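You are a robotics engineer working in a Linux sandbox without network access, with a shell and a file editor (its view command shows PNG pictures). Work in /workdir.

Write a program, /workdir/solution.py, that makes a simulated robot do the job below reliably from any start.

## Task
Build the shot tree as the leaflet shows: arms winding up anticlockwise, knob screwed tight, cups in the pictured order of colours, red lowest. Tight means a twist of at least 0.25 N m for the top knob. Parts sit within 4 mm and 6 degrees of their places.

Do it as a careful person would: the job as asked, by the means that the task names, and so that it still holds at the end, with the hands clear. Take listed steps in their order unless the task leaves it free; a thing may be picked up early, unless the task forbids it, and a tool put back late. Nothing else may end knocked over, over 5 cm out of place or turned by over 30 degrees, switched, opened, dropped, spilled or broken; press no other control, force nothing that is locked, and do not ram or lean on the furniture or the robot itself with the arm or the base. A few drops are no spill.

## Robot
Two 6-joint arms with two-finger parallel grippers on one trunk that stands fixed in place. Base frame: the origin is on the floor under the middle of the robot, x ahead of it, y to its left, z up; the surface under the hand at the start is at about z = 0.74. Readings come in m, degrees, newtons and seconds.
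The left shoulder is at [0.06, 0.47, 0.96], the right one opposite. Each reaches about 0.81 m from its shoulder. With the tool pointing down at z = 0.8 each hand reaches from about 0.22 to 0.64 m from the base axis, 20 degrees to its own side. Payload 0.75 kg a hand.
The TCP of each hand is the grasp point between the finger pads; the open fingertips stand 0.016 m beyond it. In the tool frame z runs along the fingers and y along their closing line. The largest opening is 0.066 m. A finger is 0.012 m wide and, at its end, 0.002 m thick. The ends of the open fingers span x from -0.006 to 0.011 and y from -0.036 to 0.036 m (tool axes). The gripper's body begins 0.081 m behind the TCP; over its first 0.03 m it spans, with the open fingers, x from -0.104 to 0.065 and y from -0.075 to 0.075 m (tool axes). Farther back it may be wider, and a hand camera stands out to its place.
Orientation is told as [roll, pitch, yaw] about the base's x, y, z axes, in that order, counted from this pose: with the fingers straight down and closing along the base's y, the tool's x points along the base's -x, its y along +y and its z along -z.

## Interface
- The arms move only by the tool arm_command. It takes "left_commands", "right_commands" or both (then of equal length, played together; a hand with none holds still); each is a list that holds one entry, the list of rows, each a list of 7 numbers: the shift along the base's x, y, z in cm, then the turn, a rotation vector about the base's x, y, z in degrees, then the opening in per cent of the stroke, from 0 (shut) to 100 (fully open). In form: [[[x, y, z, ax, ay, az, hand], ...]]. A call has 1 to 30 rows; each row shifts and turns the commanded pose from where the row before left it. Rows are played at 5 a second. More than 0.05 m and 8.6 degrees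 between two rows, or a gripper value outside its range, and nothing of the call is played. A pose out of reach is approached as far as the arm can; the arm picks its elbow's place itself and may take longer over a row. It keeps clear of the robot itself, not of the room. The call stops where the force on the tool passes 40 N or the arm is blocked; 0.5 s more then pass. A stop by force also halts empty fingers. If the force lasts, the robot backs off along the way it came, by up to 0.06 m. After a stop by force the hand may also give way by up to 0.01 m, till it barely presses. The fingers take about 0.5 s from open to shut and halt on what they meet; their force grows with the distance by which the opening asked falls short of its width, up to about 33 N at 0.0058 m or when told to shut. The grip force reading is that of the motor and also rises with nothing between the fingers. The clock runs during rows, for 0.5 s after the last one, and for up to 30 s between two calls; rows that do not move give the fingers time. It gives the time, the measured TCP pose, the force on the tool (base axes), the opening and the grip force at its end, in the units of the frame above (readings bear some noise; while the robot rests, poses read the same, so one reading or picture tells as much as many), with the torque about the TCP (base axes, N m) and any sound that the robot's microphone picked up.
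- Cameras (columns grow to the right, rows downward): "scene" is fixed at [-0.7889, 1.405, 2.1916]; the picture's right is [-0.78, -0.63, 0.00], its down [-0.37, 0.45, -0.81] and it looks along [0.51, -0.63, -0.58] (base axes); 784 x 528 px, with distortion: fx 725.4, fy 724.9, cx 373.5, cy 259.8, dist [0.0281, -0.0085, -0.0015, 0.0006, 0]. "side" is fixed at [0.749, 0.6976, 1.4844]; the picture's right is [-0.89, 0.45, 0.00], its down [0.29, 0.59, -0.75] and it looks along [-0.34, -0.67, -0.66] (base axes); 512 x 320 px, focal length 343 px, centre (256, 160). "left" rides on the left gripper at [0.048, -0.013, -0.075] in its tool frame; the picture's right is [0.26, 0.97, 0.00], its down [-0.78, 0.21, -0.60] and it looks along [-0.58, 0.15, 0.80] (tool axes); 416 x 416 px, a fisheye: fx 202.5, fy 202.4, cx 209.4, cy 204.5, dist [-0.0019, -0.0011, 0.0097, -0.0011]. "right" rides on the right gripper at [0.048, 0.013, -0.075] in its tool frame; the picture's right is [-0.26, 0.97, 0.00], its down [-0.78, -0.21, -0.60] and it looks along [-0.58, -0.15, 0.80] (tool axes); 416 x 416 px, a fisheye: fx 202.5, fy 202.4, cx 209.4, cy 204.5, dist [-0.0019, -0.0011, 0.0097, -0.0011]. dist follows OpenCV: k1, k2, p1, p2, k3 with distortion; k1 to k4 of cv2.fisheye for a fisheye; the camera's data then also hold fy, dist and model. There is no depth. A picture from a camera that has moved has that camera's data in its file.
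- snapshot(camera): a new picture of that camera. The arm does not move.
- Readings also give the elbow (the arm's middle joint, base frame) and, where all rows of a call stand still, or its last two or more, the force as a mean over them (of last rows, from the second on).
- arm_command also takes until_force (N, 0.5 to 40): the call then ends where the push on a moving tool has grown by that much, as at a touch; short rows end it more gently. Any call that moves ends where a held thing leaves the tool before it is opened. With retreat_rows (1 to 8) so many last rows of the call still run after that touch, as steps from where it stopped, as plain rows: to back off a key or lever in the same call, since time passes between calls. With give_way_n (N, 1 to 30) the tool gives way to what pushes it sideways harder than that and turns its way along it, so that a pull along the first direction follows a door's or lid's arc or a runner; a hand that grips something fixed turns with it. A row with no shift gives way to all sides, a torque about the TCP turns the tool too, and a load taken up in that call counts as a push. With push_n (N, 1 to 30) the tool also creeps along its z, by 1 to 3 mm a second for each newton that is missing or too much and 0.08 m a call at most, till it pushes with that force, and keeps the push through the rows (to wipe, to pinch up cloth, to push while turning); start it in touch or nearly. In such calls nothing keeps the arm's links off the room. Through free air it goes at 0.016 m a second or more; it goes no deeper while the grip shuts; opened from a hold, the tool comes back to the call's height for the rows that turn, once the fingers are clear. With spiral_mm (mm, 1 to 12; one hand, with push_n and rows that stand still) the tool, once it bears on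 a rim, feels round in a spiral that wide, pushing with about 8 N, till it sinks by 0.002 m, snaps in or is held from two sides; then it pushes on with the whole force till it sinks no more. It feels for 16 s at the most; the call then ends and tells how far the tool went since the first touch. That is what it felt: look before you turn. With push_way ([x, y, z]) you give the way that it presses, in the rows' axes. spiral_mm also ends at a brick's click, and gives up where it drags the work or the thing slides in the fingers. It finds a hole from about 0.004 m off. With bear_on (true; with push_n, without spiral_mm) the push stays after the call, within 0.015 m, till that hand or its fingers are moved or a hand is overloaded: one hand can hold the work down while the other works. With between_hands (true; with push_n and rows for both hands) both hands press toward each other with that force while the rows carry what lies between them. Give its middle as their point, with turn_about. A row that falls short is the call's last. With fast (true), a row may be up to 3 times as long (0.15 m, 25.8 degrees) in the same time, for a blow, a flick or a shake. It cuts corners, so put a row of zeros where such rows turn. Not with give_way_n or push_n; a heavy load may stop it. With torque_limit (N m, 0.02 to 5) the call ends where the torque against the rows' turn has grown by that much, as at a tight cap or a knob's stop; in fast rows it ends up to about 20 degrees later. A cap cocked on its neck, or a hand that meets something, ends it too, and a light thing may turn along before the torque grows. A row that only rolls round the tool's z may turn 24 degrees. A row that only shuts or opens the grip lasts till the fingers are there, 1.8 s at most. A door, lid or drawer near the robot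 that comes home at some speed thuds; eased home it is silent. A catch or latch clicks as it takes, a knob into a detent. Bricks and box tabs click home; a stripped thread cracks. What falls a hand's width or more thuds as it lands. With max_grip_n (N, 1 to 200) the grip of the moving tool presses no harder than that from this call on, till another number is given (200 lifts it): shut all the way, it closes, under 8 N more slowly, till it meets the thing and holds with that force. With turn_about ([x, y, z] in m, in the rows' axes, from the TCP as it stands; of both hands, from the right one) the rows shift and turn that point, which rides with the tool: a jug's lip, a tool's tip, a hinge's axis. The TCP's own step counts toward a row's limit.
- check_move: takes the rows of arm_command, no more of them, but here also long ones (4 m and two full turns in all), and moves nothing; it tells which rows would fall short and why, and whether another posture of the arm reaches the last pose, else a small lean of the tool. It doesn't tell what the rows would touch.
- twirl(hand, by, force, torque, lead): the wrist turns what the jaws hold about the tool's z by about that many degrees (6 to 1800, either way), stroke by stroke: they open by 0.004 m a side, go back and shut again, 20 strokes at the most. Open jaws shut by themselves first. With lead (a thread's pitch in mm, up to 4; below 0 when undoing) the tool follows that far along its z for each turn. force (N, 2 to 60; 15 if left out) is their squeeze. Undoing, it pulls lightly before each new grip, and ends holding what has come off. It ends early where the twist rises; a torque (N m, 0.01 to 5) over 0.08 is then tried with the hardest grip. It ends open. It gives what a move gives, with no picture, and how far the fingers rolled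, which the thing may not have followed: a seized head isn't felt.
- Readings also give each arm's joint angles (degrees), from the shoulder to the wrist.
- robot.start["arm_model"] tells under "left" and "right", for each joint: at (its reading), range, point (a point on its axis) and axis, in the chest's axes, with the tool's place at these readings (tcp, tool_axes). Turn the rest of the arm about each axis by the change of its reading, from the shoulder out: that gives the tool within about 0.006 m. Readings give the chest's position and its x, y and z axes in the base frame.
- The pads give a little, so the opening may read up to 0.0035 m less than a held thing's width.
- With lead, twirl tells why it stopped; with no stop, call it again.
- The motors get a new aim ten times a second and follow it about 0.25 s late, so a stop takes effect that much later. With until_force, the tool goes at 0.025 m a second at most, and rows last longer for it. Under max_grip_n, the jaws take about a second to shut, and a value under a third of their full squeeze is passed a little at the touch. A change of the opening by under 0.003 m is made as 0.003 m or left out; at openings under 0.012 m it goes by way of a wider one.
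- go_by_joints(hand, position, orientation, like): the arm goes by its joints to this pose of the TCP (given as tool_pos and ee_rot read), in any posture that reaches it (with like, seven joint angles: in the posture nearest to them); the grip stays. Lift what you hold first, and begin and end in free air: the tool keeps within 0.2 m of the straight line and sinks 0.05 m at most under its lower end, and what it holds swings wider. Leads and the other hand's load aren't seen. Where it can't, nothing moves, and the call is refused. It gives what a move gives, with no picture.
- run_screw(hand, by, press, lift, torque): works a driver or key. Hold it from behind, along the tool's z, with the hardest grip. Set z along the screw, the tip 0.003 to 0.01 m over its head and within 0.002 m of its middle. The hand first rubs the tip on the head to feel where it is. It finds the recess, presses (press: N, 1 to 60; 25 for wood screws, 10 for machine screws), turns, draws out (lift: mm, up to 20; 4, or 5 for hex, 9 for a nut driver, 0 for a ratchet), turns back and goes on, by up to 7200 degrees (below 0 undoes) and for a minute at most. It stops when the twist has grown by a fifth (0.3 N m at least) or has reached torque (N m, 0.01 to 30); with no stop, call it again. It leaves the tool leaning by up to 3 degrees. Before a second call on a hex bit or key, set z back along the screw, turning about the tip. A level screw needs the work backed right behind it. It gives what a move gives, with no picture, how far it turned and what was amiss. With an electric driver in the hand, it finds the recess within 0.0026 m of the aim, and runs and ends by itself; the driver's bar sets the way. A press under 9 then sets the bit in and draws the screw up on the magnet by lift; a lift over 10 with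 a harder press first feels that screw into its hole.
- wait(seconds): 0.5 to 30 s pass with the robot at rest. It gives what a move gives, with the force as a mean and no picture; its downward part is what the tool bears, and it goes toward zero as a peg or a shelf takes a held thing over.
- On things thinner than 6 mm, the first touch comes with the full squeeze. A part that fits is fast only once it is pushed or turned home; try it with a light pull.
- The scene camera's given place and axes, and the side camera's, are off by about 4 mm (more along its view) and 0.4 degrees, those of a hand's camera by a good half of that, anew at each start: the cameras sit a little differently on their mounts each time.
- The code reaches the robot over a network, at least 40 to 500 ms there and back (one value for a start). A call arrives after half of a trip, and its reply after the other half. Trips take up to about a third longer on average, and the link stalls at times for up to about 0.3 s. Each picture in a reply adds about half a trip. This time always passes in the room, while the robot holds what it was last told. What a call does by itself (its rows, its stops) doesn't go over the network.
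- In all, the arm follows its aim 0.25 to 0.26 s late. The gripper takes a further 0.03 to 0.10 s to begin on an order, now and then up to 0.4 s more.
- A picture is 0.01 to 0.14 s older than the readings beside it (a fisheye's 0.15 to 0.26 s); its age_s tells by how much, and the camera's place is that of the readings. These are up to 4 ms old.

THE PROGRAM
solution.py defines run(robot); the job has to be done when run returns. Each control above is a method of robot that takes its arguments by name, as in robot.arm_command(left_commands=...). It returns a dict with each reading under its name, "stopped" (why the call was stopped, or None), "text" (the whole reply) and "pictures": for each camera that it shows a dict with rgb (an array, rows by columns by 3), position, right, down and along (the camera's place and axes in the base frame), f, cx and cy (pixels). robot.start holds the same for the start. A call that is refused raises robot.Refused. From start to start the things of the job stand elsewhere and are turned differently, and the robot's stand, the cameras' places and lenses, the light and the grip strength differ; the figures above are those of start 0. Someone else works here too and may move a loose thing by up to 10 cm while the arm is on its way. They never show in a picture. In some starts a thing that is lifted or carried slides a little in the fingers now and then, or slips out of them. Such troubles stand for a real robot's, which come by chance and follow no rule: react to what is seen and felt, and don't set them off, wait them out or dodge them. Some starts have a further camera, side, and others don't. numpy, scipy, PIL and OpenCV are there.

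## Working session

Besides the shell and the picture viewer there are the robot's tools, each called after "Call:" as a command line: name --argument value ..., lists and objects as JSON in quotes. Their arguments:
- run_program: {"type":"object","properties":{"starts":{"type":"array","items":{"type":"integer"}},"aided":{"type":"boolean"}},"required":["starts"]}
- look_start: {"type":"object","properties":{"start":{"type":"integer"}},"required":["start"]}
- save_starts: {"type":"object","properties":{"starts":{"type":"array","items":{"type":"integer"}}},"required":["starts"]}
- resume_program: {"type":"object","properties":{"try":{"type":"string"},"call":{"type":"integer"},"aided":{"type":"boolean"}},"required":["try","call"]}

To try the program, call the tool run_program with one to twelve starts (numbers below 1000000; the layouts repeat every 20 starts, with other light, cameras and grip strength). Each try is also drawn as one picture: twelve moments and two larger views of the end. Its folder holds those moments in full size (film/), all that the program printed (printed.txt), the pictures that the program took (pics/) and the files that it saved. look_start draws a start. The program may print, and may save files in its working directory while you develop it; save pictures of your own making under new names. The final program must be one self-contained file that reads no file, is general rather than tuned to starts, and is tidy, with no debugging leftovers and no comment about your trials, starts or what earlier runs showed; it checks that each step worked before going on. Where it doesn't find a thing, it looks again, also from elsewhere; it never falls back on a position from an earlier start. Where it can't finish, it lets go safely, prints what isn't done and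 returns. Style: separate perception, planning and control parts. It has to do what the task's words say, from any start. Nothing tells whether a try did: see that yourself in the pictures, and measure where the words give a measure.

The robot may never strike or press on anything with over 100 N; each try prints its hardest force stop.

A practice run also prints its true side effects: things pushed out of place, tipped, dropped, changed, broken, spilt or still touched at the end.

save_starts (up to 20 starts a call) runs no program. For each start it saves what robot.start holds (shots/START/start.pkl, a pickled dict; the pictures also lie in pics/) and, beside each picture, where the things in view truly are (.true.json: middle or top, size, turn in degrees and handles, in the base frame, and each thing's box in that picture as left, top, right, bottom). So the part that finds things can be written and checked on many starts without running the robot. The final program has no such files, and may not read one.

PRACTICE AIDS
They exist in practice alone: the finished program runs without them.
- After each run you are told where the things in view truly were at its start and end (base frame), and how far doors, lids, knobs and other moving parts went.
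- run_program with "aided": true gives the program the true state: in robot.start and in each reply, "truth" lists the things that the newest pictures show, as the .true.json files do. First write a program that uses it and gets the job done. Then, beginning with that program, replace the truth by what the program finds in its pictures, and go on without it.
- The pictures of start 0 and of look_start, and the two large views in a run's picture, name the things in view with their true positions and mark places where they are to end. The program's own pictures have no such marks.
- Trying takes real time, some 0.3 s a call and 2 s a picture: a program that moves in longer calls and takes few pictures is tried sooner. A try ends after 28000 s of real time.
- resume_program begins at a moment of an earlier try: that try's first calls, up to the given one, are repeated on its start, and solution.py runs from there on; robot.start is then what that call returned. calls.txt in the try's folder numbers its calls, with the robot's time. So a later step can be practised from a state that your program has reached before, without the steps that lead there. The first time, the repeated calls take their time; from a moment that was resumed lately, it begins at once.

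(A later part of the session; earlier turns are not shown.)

View /workdir/k1509b.png

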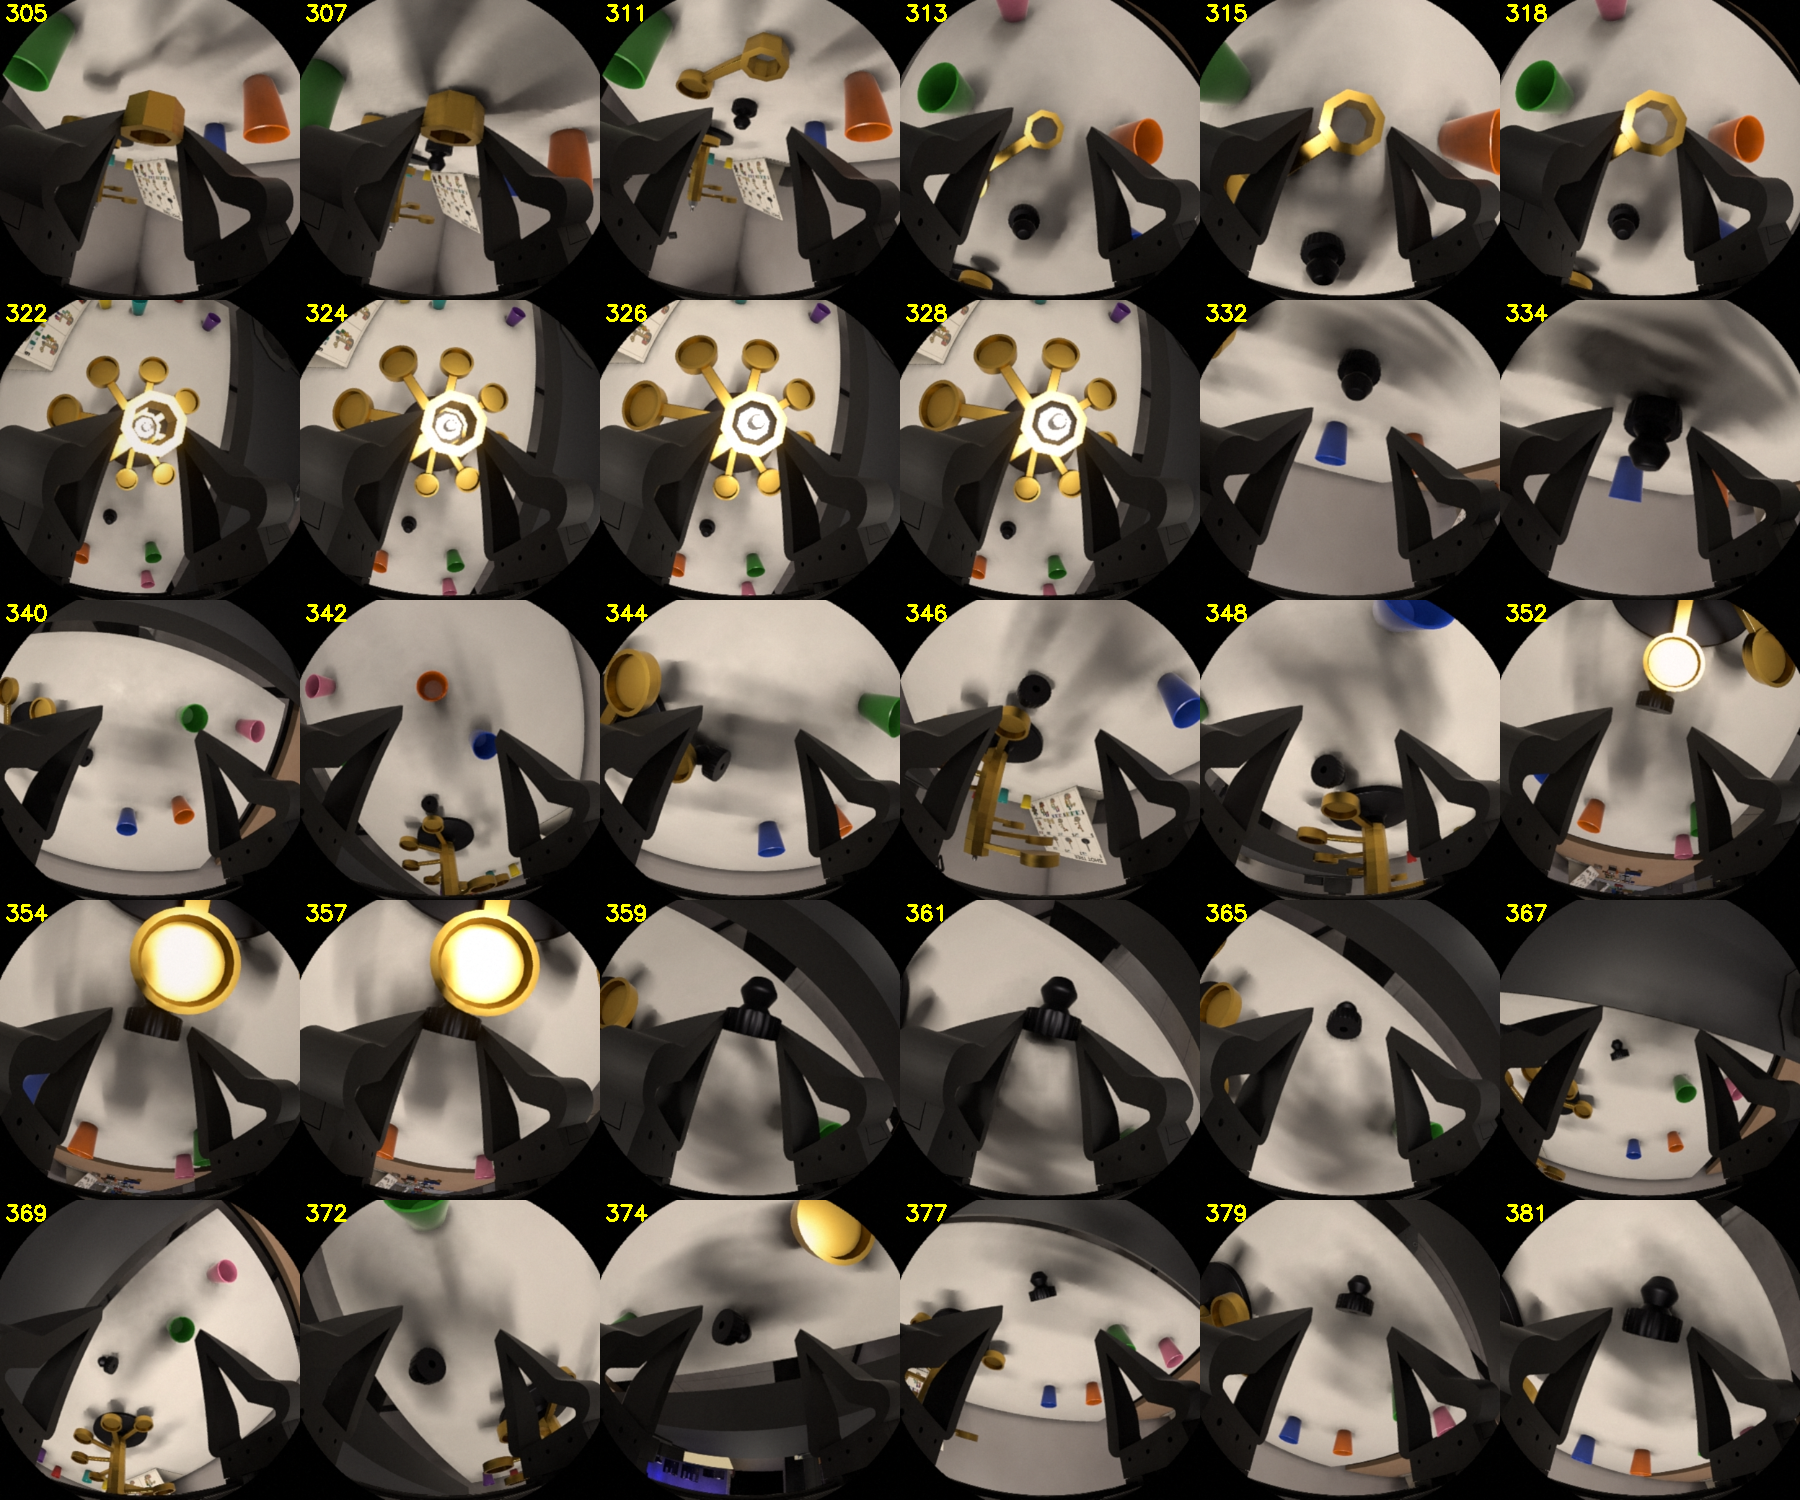

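```bash
cd /workdir && cat src/c_planning.py
```

```text
# ======================================================================================================
# Planning
# ======================================================================================================

LIFT, CUP_LIFT, KNOB_LIFT = 0.055, 0.035, 0.027  # straight ways up from the table, a dish and the stud
LOW_LIFT = 0.025  # for a hand that has little room over it
CLOSE_MARGIN, TRAVEL_MARGIN = 0.003, 0.025
SIDE_ROOM = 0.635  # how far to either side the arms go, unless parts lie farther out
EASY = 3.5  # the highest cost of a move that is made without looking for a way round
PARK = np.array([0, -30, 110, 0, 90, 0]) * DEG
# Postures of the right arm that see the whole table from above and tell all joint offsets apart.
SURVEY = DEG * np.array([
    (11, 43, 36, 54, 102, 143), (2, 36, 52, 57, 116, 25), (-15, -18, 129, 60, 74, -3), (15, 7, 81, 12, 93, -145),
    (72, 40, 45, -48, 76, -162), (51, -13, 129, -92, 33, -117), (58, 32, 54, -36, 92, -65),
    (56, 36, 49, -54, 117, -27)])

Grasp = np.dtype([("tool", float, (4, 4)), ("width", float), ("cost", float)])  # tool in the part's frame
# Poses of which a part is to reach one, the straight way down to it, and the turns that it is given there.
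Goal = namedtuple("Goal", "poses lift turns", defaults=(LIFT, (0,)))
Move = namedtuple("Move", "cost side grasp pose")
NO_MOVE = Move(np.inf, None, None, None)


def mirrored(side, q):
    """A posture of the right arm, for either arm."""
    return q * (1 if side == "right" else np.array([-1, 1, 1, -1, 1, -1]))


def grasps_at(point, width, azimuths, tilts, best_tilt, cost_below=None, cost_on_top=None):
    """Grasps round a point, angles in degrees, with the camera below and on top if given a cost for it."""
    cameras = [(on_top, cost) for on_top, cost in enumerate((cost_below, cost_on_top)) if cost is not None]
    return np.array([(pinching(np.array(point), leaning(azimuth * DEG, tilt * DEG, on_top)), width,
                      cost + ((tilt - best_tilt) / 25) ** 2)
                     for azimuth in azimuths for tilt in tilts for on_top, cost in cameras], Grasp)


def opening_for(width):
    return np.minimum(width + 0.017, STROKE)


ALL_ROUND = range(0, 360, 15)
RING_FLATS = (0, 45, -45, 135, -135, 180)
ROUND_DISH = [azimuth for azimuth in ALL_ROUND if abs(wrap(azimuth, 180)) <= 60]
THREADING_GRASPS = grasps_at((0, 0, 0.011), 2 * RING_FLAT, RING_FLATS, range(10, 45, 4), 28, cost_on_top=0)
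TILTS = (5, 15, 25, 33, 40, 46, 50, 54, 60)
REACHING_TILTS = (*TILTS[:-1], 57, 60, 63)
GRASPS = {
    "arm": np.r_[grasps_at((0, 0, 0.011), 2 * RING_FLAT, RING_FLATS, TILTS, 20, 0, 0.3),
                 grasps_at((0, 0, 0.0165), 2 * RING_FLAT, (90, -90), TILTS, 20, 1.2, 1.5),
                 grasps_at((ARM_LENGTH, 0, 0.0095), 2 * DISH_RADIUS, ROUND_DISH, TILTS, 20, 0.7, 1)],
    "cup": grasps_at((0, 0, 0.038), 0.043, ALL_ROUND, range(0, 61, 10), 25, 0, 1.5),
    "knob": grasps_at((0, 0, 0.009), 2 * KNOB_RADIUS, ALL_ROUND, TILTS, 15, 0, 1.5)}
SCREWING_GRASPS = grasps_at((0, 0, 0.009), 2 * KNOB_RADIUS, ALL_ROUND, range(8, 41, 4), 15, 0)
STRAIGHTENING_GRASPS = grasps_at((ARM_LENGTH, 0, 0.008), 2 * DISH_RADIUS,
                                 [a for a in ROUND_DISH if abs(wrap(a, 180)) <= 45], TILTS, 20, 0, 0.5)
# Orientations of a hand that sets a part down, and the tilts up to which a part that is let go of falls upright.
ATTITUDES = np.array([rot(0, roll * DEG) @ leaning(0, tilt * DEG, on_top)
                      for roll in (0, 38, -38) for tilt in range(0, 61, 15) for on_top in (False, True)])
RIGHTS_ITSELF = {"arm": 61 * DEG, "cup": 16 * DEG, "knob": 35 * DEG}
NOT_RIGHTED = 25  # the cost of leaving a part lying


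def pinches(point, width, azimuths, R=np.eye(3)):
    """Grasps from all directions about some closing lines, which R turns out of the level."""
    grasps = grasps_at(R.T @ point, width, azimuths, range(0, 360, 15), 0, 0, 0)
    grasps["tool"], grasps["cost"] = pose(R) @ grasps["tool"], 0
    return grasps


ON_ITS_SIDE = rot(0, np.pi / 2)
ANY_GRASPS = {
    "arm": np.r_[pinches((0, 0, 0.0105), 2 * RING_FLAT, (0, 45, -45)),
                 pinches((ARM_LENGTH, 0, 0.007), 2 * DISH_RADIUS, (0, 30, -30, 60, -60)),
                 pinches((0.047, 0, 0.004), 0.008, (0,), ON_ITS_SIDE),
                 pinches((0, 0.013, 0.0105), RING_HEIGHT, (0,), ON_ITS_SIDE),
                 pinches((0, -0.013, 0.0105), RING_HEIGHT, (0,), ON_ITS_SIDE)],
    "cup": pinches((0, 0, 0.038), 0.043, range(0, 180, 15)),
    "knob": pinches((0, 0, 0.007), 2 * KNOB_RADIUS, range(0, 180, 15))}


def edge_grasps(point, width, most_short):
    """Grasps from all sides that take a part at a point or somewhat short of it, and so reach farther."""
    grasps = grasps_at(point, width, np.arange(0, 360, 7.5), REACHING_TILTS, 20, 0, 0.3)
    shares = np.repeat(np.linspace(0, 1, 4), len(grasps))
    grasps = np.tile(grasps, 4)
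    grasps["tool"][:, :2, 3] -= most_short * shares[:, None] * unit(grasps["tool"][:, :2, 2])
    grasps["cost"] += 4 * shares ** 2
    return grasps


EDGE_GRASPS = {"arm": np.r_[edge_grasps((0, 0, 0.0165), 0.038, 0.007),
                            edge_grasps((ARM_LENGTH, 0, 0.0095), 2 * DISH_RADIUS, 0.008)],
               "cup": edge_grasps((0, 0, 0.044), 0.043, 0.012),
               "knob": edge_grasps((0, 0, 0.009), 2 * KNOB_RADIUS, 0.008)}


def level_pinches(shape, T):
    """Grasps from all sides that shut along a level line on opposite faces of a part that lies in the pose T."""
    part, steps = Drums([(shape, T)]), np.arange(-30, 31) * MM
    found = [np.zeros(0, Grasp)]
    for middle, azimuth, up in itertools.product(part.middle, np.arange(0, 360, 7.5), (0, 0.004, 0.008, 0.011)):
        line = middle + up * UP + np.outer(steps, rot(2, azimuth * DEG)[:, 1])
        gaps = part.distance(line)
        inside = np.flatnonzero(gaps < 0)
        if gaps.min() > -0.003 or min(gaps[0], gaps[-1]) < 0.004:
            continue
        first, last = inside[0] - 1, inside[-1] + 1
        squareness = min(gaps[first - 1] - gaps[first], gaps[last + 1] - gaps[last]) / MM
        if squareness > np.cos(32 * DEG):
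            cost = 30 * (1 - squareness)
            found.append(grasps_at((line[first] + line[last]) / 2, len(inside) * MM, [azimuth], REACHING_TILTS, 20,
                                   cost, cost + 0.3))
    grasps = np.concatenate(found)
    grasps["tool"] = invert(T) @ grasps["tool"]
    return grasps


def awkwardness(tools):
    """A cost for hands that lean far or close along a sloping line."""
    return ((np.pi - tilt_of(tools)) / (50 * DEG)) ** 2 + (tools[..., 2, 1] / 0.22) ** 2


def fitting(shape, T, grasps):
    """The grasps that a hand coming straight down can take on a part that lies in the pose T."""
    part = Drums([(shape, T)])

    def fits(grasp):
        hand, tools = hand_balls(opening_for(grasp["width"])), raised(T @ grasp["tool"], np.linspace(0, LIFT, 8))
        return tilt_of(tools[0]) > 105 * DEG and (part.distance(moved(tools, hand[:, :3])) > hand[:, 3]).all()

    return grasps[[fits(grasp) for grasp in grasps]]


def grasps_for(shape, T):
    """Of all grasps, those that suit a part that lies in the pose T."""
    grasps = ANY_GRASPS[shape.name].copy()
    grasps["cost"] = awkwardness(T @ grasps["tool"])
    return fitting(shape, T, grasps[grasps["cost"] < 9])


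def ways_to_rest(shape, grasp):
    """Poses in which a hand with that grasp can leave a part on the table, and their costs."""
    rests = resting(shape, np.r_[np.eye(3)[None], ATTITUDES @ grasp["tool"][:3, :3].T])
    tools, hand = rests @ grasp["tool"], hand_balls(opening_for(grasp["width"]))
    centres = moved(rests, shape.centre[None])[:, 0, 2]
    free = (moved(tools, hand[:, :3])[..., 2] - hand[:, 3] > 0.003).all(1) & (tilt_of(tools) > 115 * DEG)
    free &= moved(tools, PINCH[None])[:, 0, 2] > centres - 0.01  # else the part would fall onto the hand
    tilts = tilt_of(rests)
    costs = 0.25 * awkwardness(tools) + 60 * centres + 2 * tilts + NOT_RIGHTED * (tilts > RIGHTS_ITSELF[shape.name])
    return rests[free], costs[free]


def all_round(T):
    """The pose turned about its own upright axis in even steps."""
    return T @ pose(rot(2, np.array(ALL_ROUND) * DEG))


def clockwise(angle):
    return 0, -angle / 2, -angle


def strain(q):
    """A cost for postures near the joints' limits or near a singular one."""
    room = np.minimum(q - JOINT_MIN, JOINT_MAX - q) / DEG
    return (ramp(room, np.array([8, 10, 20, 15, 20, 8]), 0) ** 2).sum(-1) * 1.5


class Extent:
    """The part of the table that the parts were found on. The leaflet leans back somewhere beyond it."""

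    def __init__(self):
        self.y = np.linspace(-0.7, 0.7, 71)
        self.far, self.near = np.full(len(self.y), 0.62), 0.3
        self.right, self.left = -0.4, 0.4

    def include(self, body):
        balls = balls_of(body.shape)
        x, y, _ = moved(body.local, balls[:, :3]).T
        aside = np.maximum(np.abs(self.y[:, None] - y) - 0.1, 0)
        self.far = np.maximum(self.far, (x + balls[:, 3] + 0.035 - aside).max(1))
        self.near = min(self.near, (x - balls[:, 3]).min())
        self.right, self.left = min(self.right, (y - balls[:, 3]).min()), max(self.left, (y + balls[:, 3]).max())

    def inside(self, points):
        """How far points lie inside the part of the table that is fit for putting things down."""
        x, y = points[..., 0], points[..., 1]
        return np.minimum.reduce([x - self.near, 0.63 - x, y - self.right, self.left - y])

    def off_walls(self, y):
        """Distance to walls that may stand close beside the arms or the outermost parts."""
        return np.minimum(y - min(self.right - 0.08, -SIDE_ROOM), max(self.left + 0.08, SIDE_ROOM) - y)


class Room:
    """What one robot arm has to keep clear of, as the map has it now."""

    def __init__(self, planner, side, drums):
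        self.world, self.extent, self.shunned = planner.world, planner.extent, planner.shunned[side]
        self.side, self.drums = side, drums

    def gaps(self, q, opening, load=None):
        """Least gaps to all else and to the table for postures q[n, 6]; load: balls in the tool's frame."""
        elbow, wrist, as_read = forward(self.side, q)
        hand = hand_balls(opening)
        balls = hand if load is None else np.vstack([hand, load])
        points = np.concatenate([moved(self.world.tool(self.side, q), balls[:, :3]),
                                 np.stack([elbow, (elbow + wrist) / 2], 1)], 1)
        radii = np.r_[balls[:, 3], 0.04, 0.04]
        x, y, z = np.moveaxis(points, 2, 0)
        leaflet = np.interp(y, self.extent.y, self.extent.far) + 0.5 * z - x
        parked_arm = np.maximum(0.36 + SIDES[self.side] * y, x - 0.42)
        gaps = np.minimum.reduce([self.drums.distance(points), leaflet, parked_arm, self.extent.off_walls(y)]) - radii
        trunk = (moved(as_read, balls[:, :3])[..., ::2] - TRUNK_EDGE).max(2) - balls[:, 3]
        return np.minimum(gaps.min(1), trunk.min(1)), (z - radii).min(1)

    def clearance(self, q, opening, load=None):
        return np.minimum(*self.gaps(q, opening, load))

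    def rate(self, tools, opening, lift=LIFT):
        """Costs of coming straight down to tool poses[n]; infinite where the hand cannot."""
        q = self.world.readings(self.side, raised(tools, np.linspace(0, lift, 4)[:, None]))
        good = within_limits(q).all(0) & (np.abs(np.diff(q, axis=0)).max((0, 2)) < 20 * DEG)
        gap = np.where(good, np.inf, 0)
        for level in q:
            left = np.flatnonzero(gap > CLOSE_MARGIN)
            for some in np.array_split(left, len(left) // 300 + 1):
                to_things, to_table = self.gaps(level[some], opening)
                gap[some] = np.minimum.reduce([gap[some], to_things, np.where(to_table > 0.002, np.inf, 0)])
        costs = strain(q).max(0) + 3 * ramp(gap, 0.016, CLOSE_MARGIN) ** 2
        for T in self.shunned:
            near = np.linalg.norm(tools[:, :3, 3] - T[:3, 3], axis=1) < 0.09
            costs += 1.5 * near * ((tools[:, :3, :3] * T[:3, :3]).sum((1, 2)) > 1 + 2 * np.cos(20 * DEG))
        return np.where(gap > CLOSE_MARGIN, costs, np.inf)

    def rate_grasps(self, grasps, goal):
        """Costs [grasp, pose] of holding a part at each of a goal's poses."""
        costs = np.zeros((len(grasps), len(goal.poses)))
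        for width, turn in itertools.product(np.unique(grasps["width"]), goal.turns):
            alike = grasps["width"] == width
            tools = (goal.poses @ flat_pose(0, 0, turn) @ grasps["tool"][alike, None]).reshape(-1, 4, 4)
            _, distinct, back = np.unique(tools.round(4).reshape(-1, 16) + 0.0, True, True, axis=0)
            rated = self.rate(tools[distinct], opening_for(width), goal.lift)
            costs[alike] = np.maximum(costs[alike], rated[back].reshape(-1, len(goal.poses)))
        return costs

    def route(self, start, goal, opening, load=None):
        """Waypoints of a free way in joint space; a narrower one if there is no other."""
        for margin, count in ((TRAVEL_MARGIN, 120), (0.017, 400)):
            waypoints = self.search(start, goal, opening, load, margin, count)
            if waypoints is not None:
                return waypoints
        self.shunned.append(self.world.tool(self.side, goal))
        raise Trouble(f"no free way for the {self.side} arm")

    def search(self, start, goal, opening, load, margin, count):
        """Searches a roadmap of so many scattered postures, whose edges are checked only when wanted."""
        ends = np.array([start, goal])
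        tools = self.world.tool(self.side, ends)
        over = self.world.readings(self.side, raised(tools, np.array([0.04, 0.09, 0.16, 0.25])[:, None]))
        back = self.world.readings(self.side, tools @ raised(np.eye(4), -np.array([0.06, 0.14])[:, None]))
        aside = self.world.readings(self.side, pose(p=circle(0.06, 0.01, corners=8)) @ tools[0])
        near = np.vstack([*over, *back, aside])
        random = np.random.default_rng(0)
        scattered = start + random.uniform(0, 1, (count, 1)) * (goal - start)
        scattered += random.normal((0, -15, 0, 0, 0, 0), (10, 15, 15, 15, 15, 15), (count, 6)) * DEG
        nodes = np.vstack([near, scattered, mirrored(self.side, np.vstack([SURVEY, PARK]))])
        nodes = nodes[within_limits(nodes)]
        end_gaps = np.minimum(self.clearance(ends, opening, load), margin) - 0.002

        def free(q):
            to_ends = np.linalg.norm(self.world.tool(self.side, q)[:, None, :3, 3] - tools[:, :3, 3], axis=2)
            return self.clearance(q, opening, load) > np.minimum((end_gaps + 0.15 * to_ends).min(1), margin)

        nodes = np.vstack([ends, nodes[free(nodes)]])
        steps = np.abs(nodes[:, None] - nodes) * (1, 1, 0.8, 0.5, 0.5, 0.35)
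        lengths, checked = np.linalg.norm(steps, axis=2) + 0.15, set()
        for _ in range(3 * count):
            distances, previous = dijkstra(lengths, indices=1, return_predecessors=True)
            if np.isinf(distances[0]):
                break
            path = [0]
            while path[-1] != 1:
                path.append(previous[path[-1]])
            for i, j in sorted(set(zip(path, path[1:])) - checked):
                if not free(np.linspace(nodes[i], nodes[j], int(steps[i, j].sum() / (1.2 * DEG)) + 3)).all():
                    lengths[i, j] = lengths[j, i] = np.inf
                    break
                checked.add((i, j))
            else:
                return nodes[path[1:]]
        return None


class Planner:
    """Chooses hands, grasps, places to put things down and places to look from."""

    def __init__(self, world):
        self.world, self.extent = world, Extent()
        self.shunned = {side: [] for side in SIDES}  # tool poses at which something went wrong

    def room(self, side, without=(), extra=()):
        return Room(self, side, Drums([*self.world.placed(without), *extra]))

    def finished_tree(self):
        """The shapes and poses that the tree will be made of."""
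        T = self.world.bodies[0].local
        return [(TREE, T)] + [(shape, T @ seat(level) @ offset)
                              for level in range(8) for shape, offset in ((ARM, np.eye(4)), (CUP, IN_DISH))]

    def access(self, body, without=(), extra=()):
        """The easiest way to take hold of a part, were some others gone and some extra shapes there."""
        T, best = self.world.pose(body), NO_MOVE
        grasps = grasps_for(body.shape, T) if body.awry() else GRASPS[body.shape.name]
        for side in SIDES:
            costs = grasps["cost"] + self.room(side, [body, *without], extra).rate_grasps(grasps, Goal(T[None]))[:, 0]
            if costs.min(initial=np.inf) < best.cost:
                best = Move(costs.min(), side, grasps[costs.argmin()], T)
        return best

    def shut_in(self, body):
        """Whether the finished tree would leave the hands no easy way to a part."""
        return self.access(body, self.world.bodies, self.finished_tree()).cost > EASY

    def blockers(self, body):
        """The loose parts that keep the hands from a part."""
        loose = [other for other in self.world.loose() if other is not body]
        cost, side, grasp, T = self.access(body, loose)
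        if side is None or self.access(body).cost < cost + EASY:
            return []
        return [other for other in loose if Room(self, side, Drums([(other.shape, other.local)])).rate_grasps(
            grasp[None], Goal(T[None]))[0, 0] > cost + 0.5]

    def holds(self, body, side, grasps, goal=None):
        """The grasps that work at a goal, or where the part is, with that cost added, and the best pose of each."""
        goal = goal or Goal(self.world.pose(body)[None])
        costs = self.room(side, [body]).rate_grasps(grasps, goal)
        good = np.isfinite(costs.min(1))
        usable = grasps[good]
        usable["cost"] += costs.min(1)[good]
        return usable, goal.poses[costs.argmin(1)[good]]

    def direct(self, body, grasps, goal, fetch=True):
        """The best way for one hand to hold a part at a goal, and to fetch it from where it is."""
        best = NO_MOVE
        for side in SIDES:
            usable, poses = self.holds(body, side, self.holds(body, side, grasps)[0] if fetch else grasps, goal)
            if len(usable) and usable["cost"].min() < best.cost:
                k = usable["cost"].argmin()
                best = Move(usable["cost"][k], side, usable[k], poses[k])
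        return best

    def stroke(self, knob):
        """The best arc for a hand to turn the knob through at a time, and the hold for it."""
        T = self.world.pose(knob)
        holds = {arc: self.direct(knob, SCREWING_GRASPS, Goal(T[None], KNOB_LIFT, clockwise(arc)), False)
                 for arc in np.array([40, 60, 80, 100]) * DEG}
        return min(holds.items(), key=lambda item: item[1].cost + 250 * DEG / item[0])

    def free_spots(self, body, rest, fall=0.0):
        """Poses on the table, grouped by place, at which a part stands clear of all else and of the tree's reach."""
        balls, drums = balls_of(body.shape), self.world.drums([body])
        tree = self.world.bodies[0]
        post, crown = tree.local[:2, 3], CROWN + (0.1 if tree.lost else 0.012)
        centred = flat_pose(*-moved(rest, body.shape.centre[None])[0, :2]) @ rest
        footprint = moved(centred, balls[:, :3])
        radii = balls[:, 3] + fall * footprint[:, 2] * np.sin(tilt_of(rest))  # a tipped part needs room to fall
        footprint[:, 2] = 0.01
        for x, y in itertools.product(np.arange(0.28, 0.6, 0.035), np.arange(-0.49, 0.5, 0.035)):
            turns = all_round(flat_pose(x, y))
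            points = moved(turns, footprint)
            gaps = np.minimum.reduce([drums.distance(points, 0.12) - 0.02, self.extent.inside(points),
                                      np.linalg.norm(points[..., :2] - post, axis=2) - crown])
            good = (gaps - radii).min(1) > 0
            if good.any():
                yield turns[good] @ centred

    def relay(self, body, grasps, goal):
        """The best first leg of taking a part to a goal by way of a stop on the table, or else of two stops."""
        all_grasps = GRASPS[body.shape.name]
        first = {side: self.holds(body, side, all_grasps)[0] for side in SIDES}
        second = {side: self.holds(body, side, grasps, goal)[0] for side in SIDES}
        leg = self.stopover(body, first, second)
        if leg.side is None:
            leg = self.stopover(body, first, {side: all_grasps for side in SIDES if len(second[side])})
            leg = leg._replace(cost=leg.cost + EASY)
        return leg if leg.side else self.rescue(body)

    def stopover(self, body, first, second, rest=np.eye(4)):
        """The best move with one of the first grasps to a spot at which one of the second can take the part."""
        first, second = ({side: g[np.argsort(g["cost"])[:most]] for side, g in legs.items() if len(g)}
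                         for legs, most in ((first, 30), (second, 100)))
        if not first or not second:
            return NO_MOVE
        rooms = {side: self.room(side, [body], self.finished_tree()) for side in SIDES}
        shoulders = np.array([SHOULDER[min(legs, key=lambda s: legs[s]["cost"][0])] for legs in (first, second)])
        spots = sorted(self.free_spots(body, rest), key=lambda poses: (np.linalg.norm(
            moved(poses[0], body.shape.centre[None]) - shoulders, axis=1) ** 4).sum())
        best, workable = NO_MOVE, 0
        for poses in spots:
            onward = np.min([(rooms[side].rate_grasps(g, Goal(poses)) + g["cost"][:, None]).min(0)
                             for side, g in second.items()], 0)
            poses, onward = poses[np.isfinite(onward)], onward[np.isfinite(onward)]
            for side, g in first.items() if len(poses) else ():
                costs = rooms[side].rate_grasps(g, Goal(poses)) + g["cost"][:, None] + onward
                k, n = np.unravel_index(costs.argmin(), costs.shape)
                workable += np.isfinite(costs[k, n])
                if costs[k, n] < best.cost:
                    best = Move(costs[k, n], side, g[k], poses[n])
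            if workable >= 8:
                break
        return best

    def way_down(self, body, side, grasp, rest):
        """The move to the nearest free spot at which a hand can easily leave a part in the pose rest."""
        here = self.world.pose(body)[:3, 3]
        for fall in (0.7, 0.35, 0.0):
            for poses in sorted(self.free_spots(body, rest, fall), key=lambda p: np.linalg.norm(p[0, :3, 3] - here)):
                usable, best = self.holds(body, side, grasp[None], Goal(poses))
                if len(usable) and usable["cost"][0] < grasp["cost"] + 1:
                    return Move(usable["cost"][0], side, grasp, best[0])
        return NO_MOVE

    def rescue(self, body, first=None):
        """The best move, with any grasp or one of the first, that rights a part or lays it where that can be done."""
        shape = body.shape
        first = first or {side: self.holds(body, side, grasps_for(shape, self.world.pose(body)))[0] for side in SIDES}
        options = [(grasp["cost"] + cost, cost < NOT_RIGHTED, side, grasp, rest) for side in first
                   for grasp in first[side] for rest, cost in zip(*ways_to_rest(shape, grasp))]
        for cost, righted, side, grasp, rest in sorted(options, key=lambda option: option[0])[:6]:
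            if righted:
                move = self.way_down(body, side, grasp, rest)
            else:
                onward = grasps_for(shape, rest)
                onward["cost"] += [ways_to_rest(shape, g)[1].min(initial=np.inf) for g in onward]
                move = self.stopover(body, {side: grasp[None]}, {other: onward for other in SIDES}, rest)
            if move.side:
                return move._replace(cost=cost + EASY)
        return NO_MOVE

    def tug(self, body):
        """The best straight slide over the table that takes a part, pinched at its edge, to where it can be lifted."""
        shape, T, best = body.shape, self.world.pose(body), NO_MOVE
        balls, lifting, sliding = balls_of(shape), GRASPS[shape.name], EDGE_GRASPS[shape.name]
        if body.awry():
            lifting, sliding = grasps_for(shape, T), level_pinches(shape, T)
        lengths, headings = np.arange(1, 8) * 0.014, circle(1, 0, corners=16)
        poses = pose(p=np.multiply.outer(lengths, headings).reshape(-1, 3)) @ T
        rooms = {side: self.room(side, [body]) for side in SIDES}
        gaps = (self.world.drums([body]).distance(moved(np.r_[T[None], poses], balls[:, :3])) - balls[:, 3]).min(1)
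        scraping = np.where(gaps[1:] > min(gaps[0], CLOSE_MARGIN), 0, np.inf)
        onward = np.min([(room.rate_grasps(lifting, Goal(poses)) + lifting["cost"][:, None]).min(0, initial=np.inf)
                         for room in rooms.values()], 0) + 10 * np.repeat(lengths, len(headings))
        for side, room in rooms.items():
            grasps = self.holds(body, side, sliding, Goal(T[None], LOW_LIFT))[0]
            for grasp in fitting(shape, T, grasps[np.argsort(grasps["cost"])])[:40]:
                steps = (room.rate_grasps(grasp[None], Goal(poses, LOW_LIFT))[0] + scraping).reshape(len(lengths), -1)
                costs = grasp["cost"] + np.maximum.accumulate(steps).ravel() + onward
                if costs.min() < best.cost:
                    best = Move(costs.min(), side, grasp, poses[costs.argmin()])
        return best

    def tree_turn(self, tree, cups):
        """Which facet of the post to give the lowest arm so that the cups are easiest to set."""
        def cost(T):
            placed, total = [(TREE, T)] + [(ARM, T @ seat(level)) for level in range(8)], 0
            for level, cup in enumerate(cups):
                goal = T @ seat(level) @ IN_DISH
                nearer = "left" if cup.local[1, 3] > 0 else "right"
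                grasps = GRASPS["cup"][::2]
                costs = {side: Room(self, side, Drums(placed)).rate_grasps(grasps, Goal(goal[None]))[:, 0]
                         for side in SIDES}
                total += min((costs[side] + grasps["cost"]).min(initial=20) + (side != nearer) for side in SIDES)
                placed.append((CUP, goal))
            return total

        return min(np.arange(8) * FACET, key=lambda turn: cost(tree.local @ flat_pose(0, 0, turn)))

    def viewpoints(self, side, point, distance, steepness):
        """Free postures from which the camera sees a point about so, with their azimuths, the easiest first."""
        azimuth, tilt, steeper, farther = np.array(list(itertools.product(
            np.array(ALL_ROUND) * DEG, np.array([0, 15, 30]) * DEG, np.array([0, -10, 10]) * DEG, (0, 0.15, 0.3)))).T
        R = leaning(azimuth, tilt + 45 * DEG - steepness - steeper, False)
        eyes = point - distance * (1 + farther[:, None]) * (rot(2, azimuth) @ rot(1, steepness + steeper))[..., 0]
        q = self.world.readings(side, pose(R, eyes - R @ self.world.mounts[side][:3, 3]))
        good = np.flatnonzero(within_limits(q))
        good = good[self.room(side).clearance(q[good], STROKE) > TRAVEL_MARGIN]
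        hidden = self.world.drums().hide(eyes, point + 0.045 * UP, 0.008)
        good = good[np.argsort((strain(q) + 0.5 * tilt + 2 * np.abs(steeper) + 3 * farther + 1.5 * hidden)[good])]
        return q[good], azimuth[good]
```

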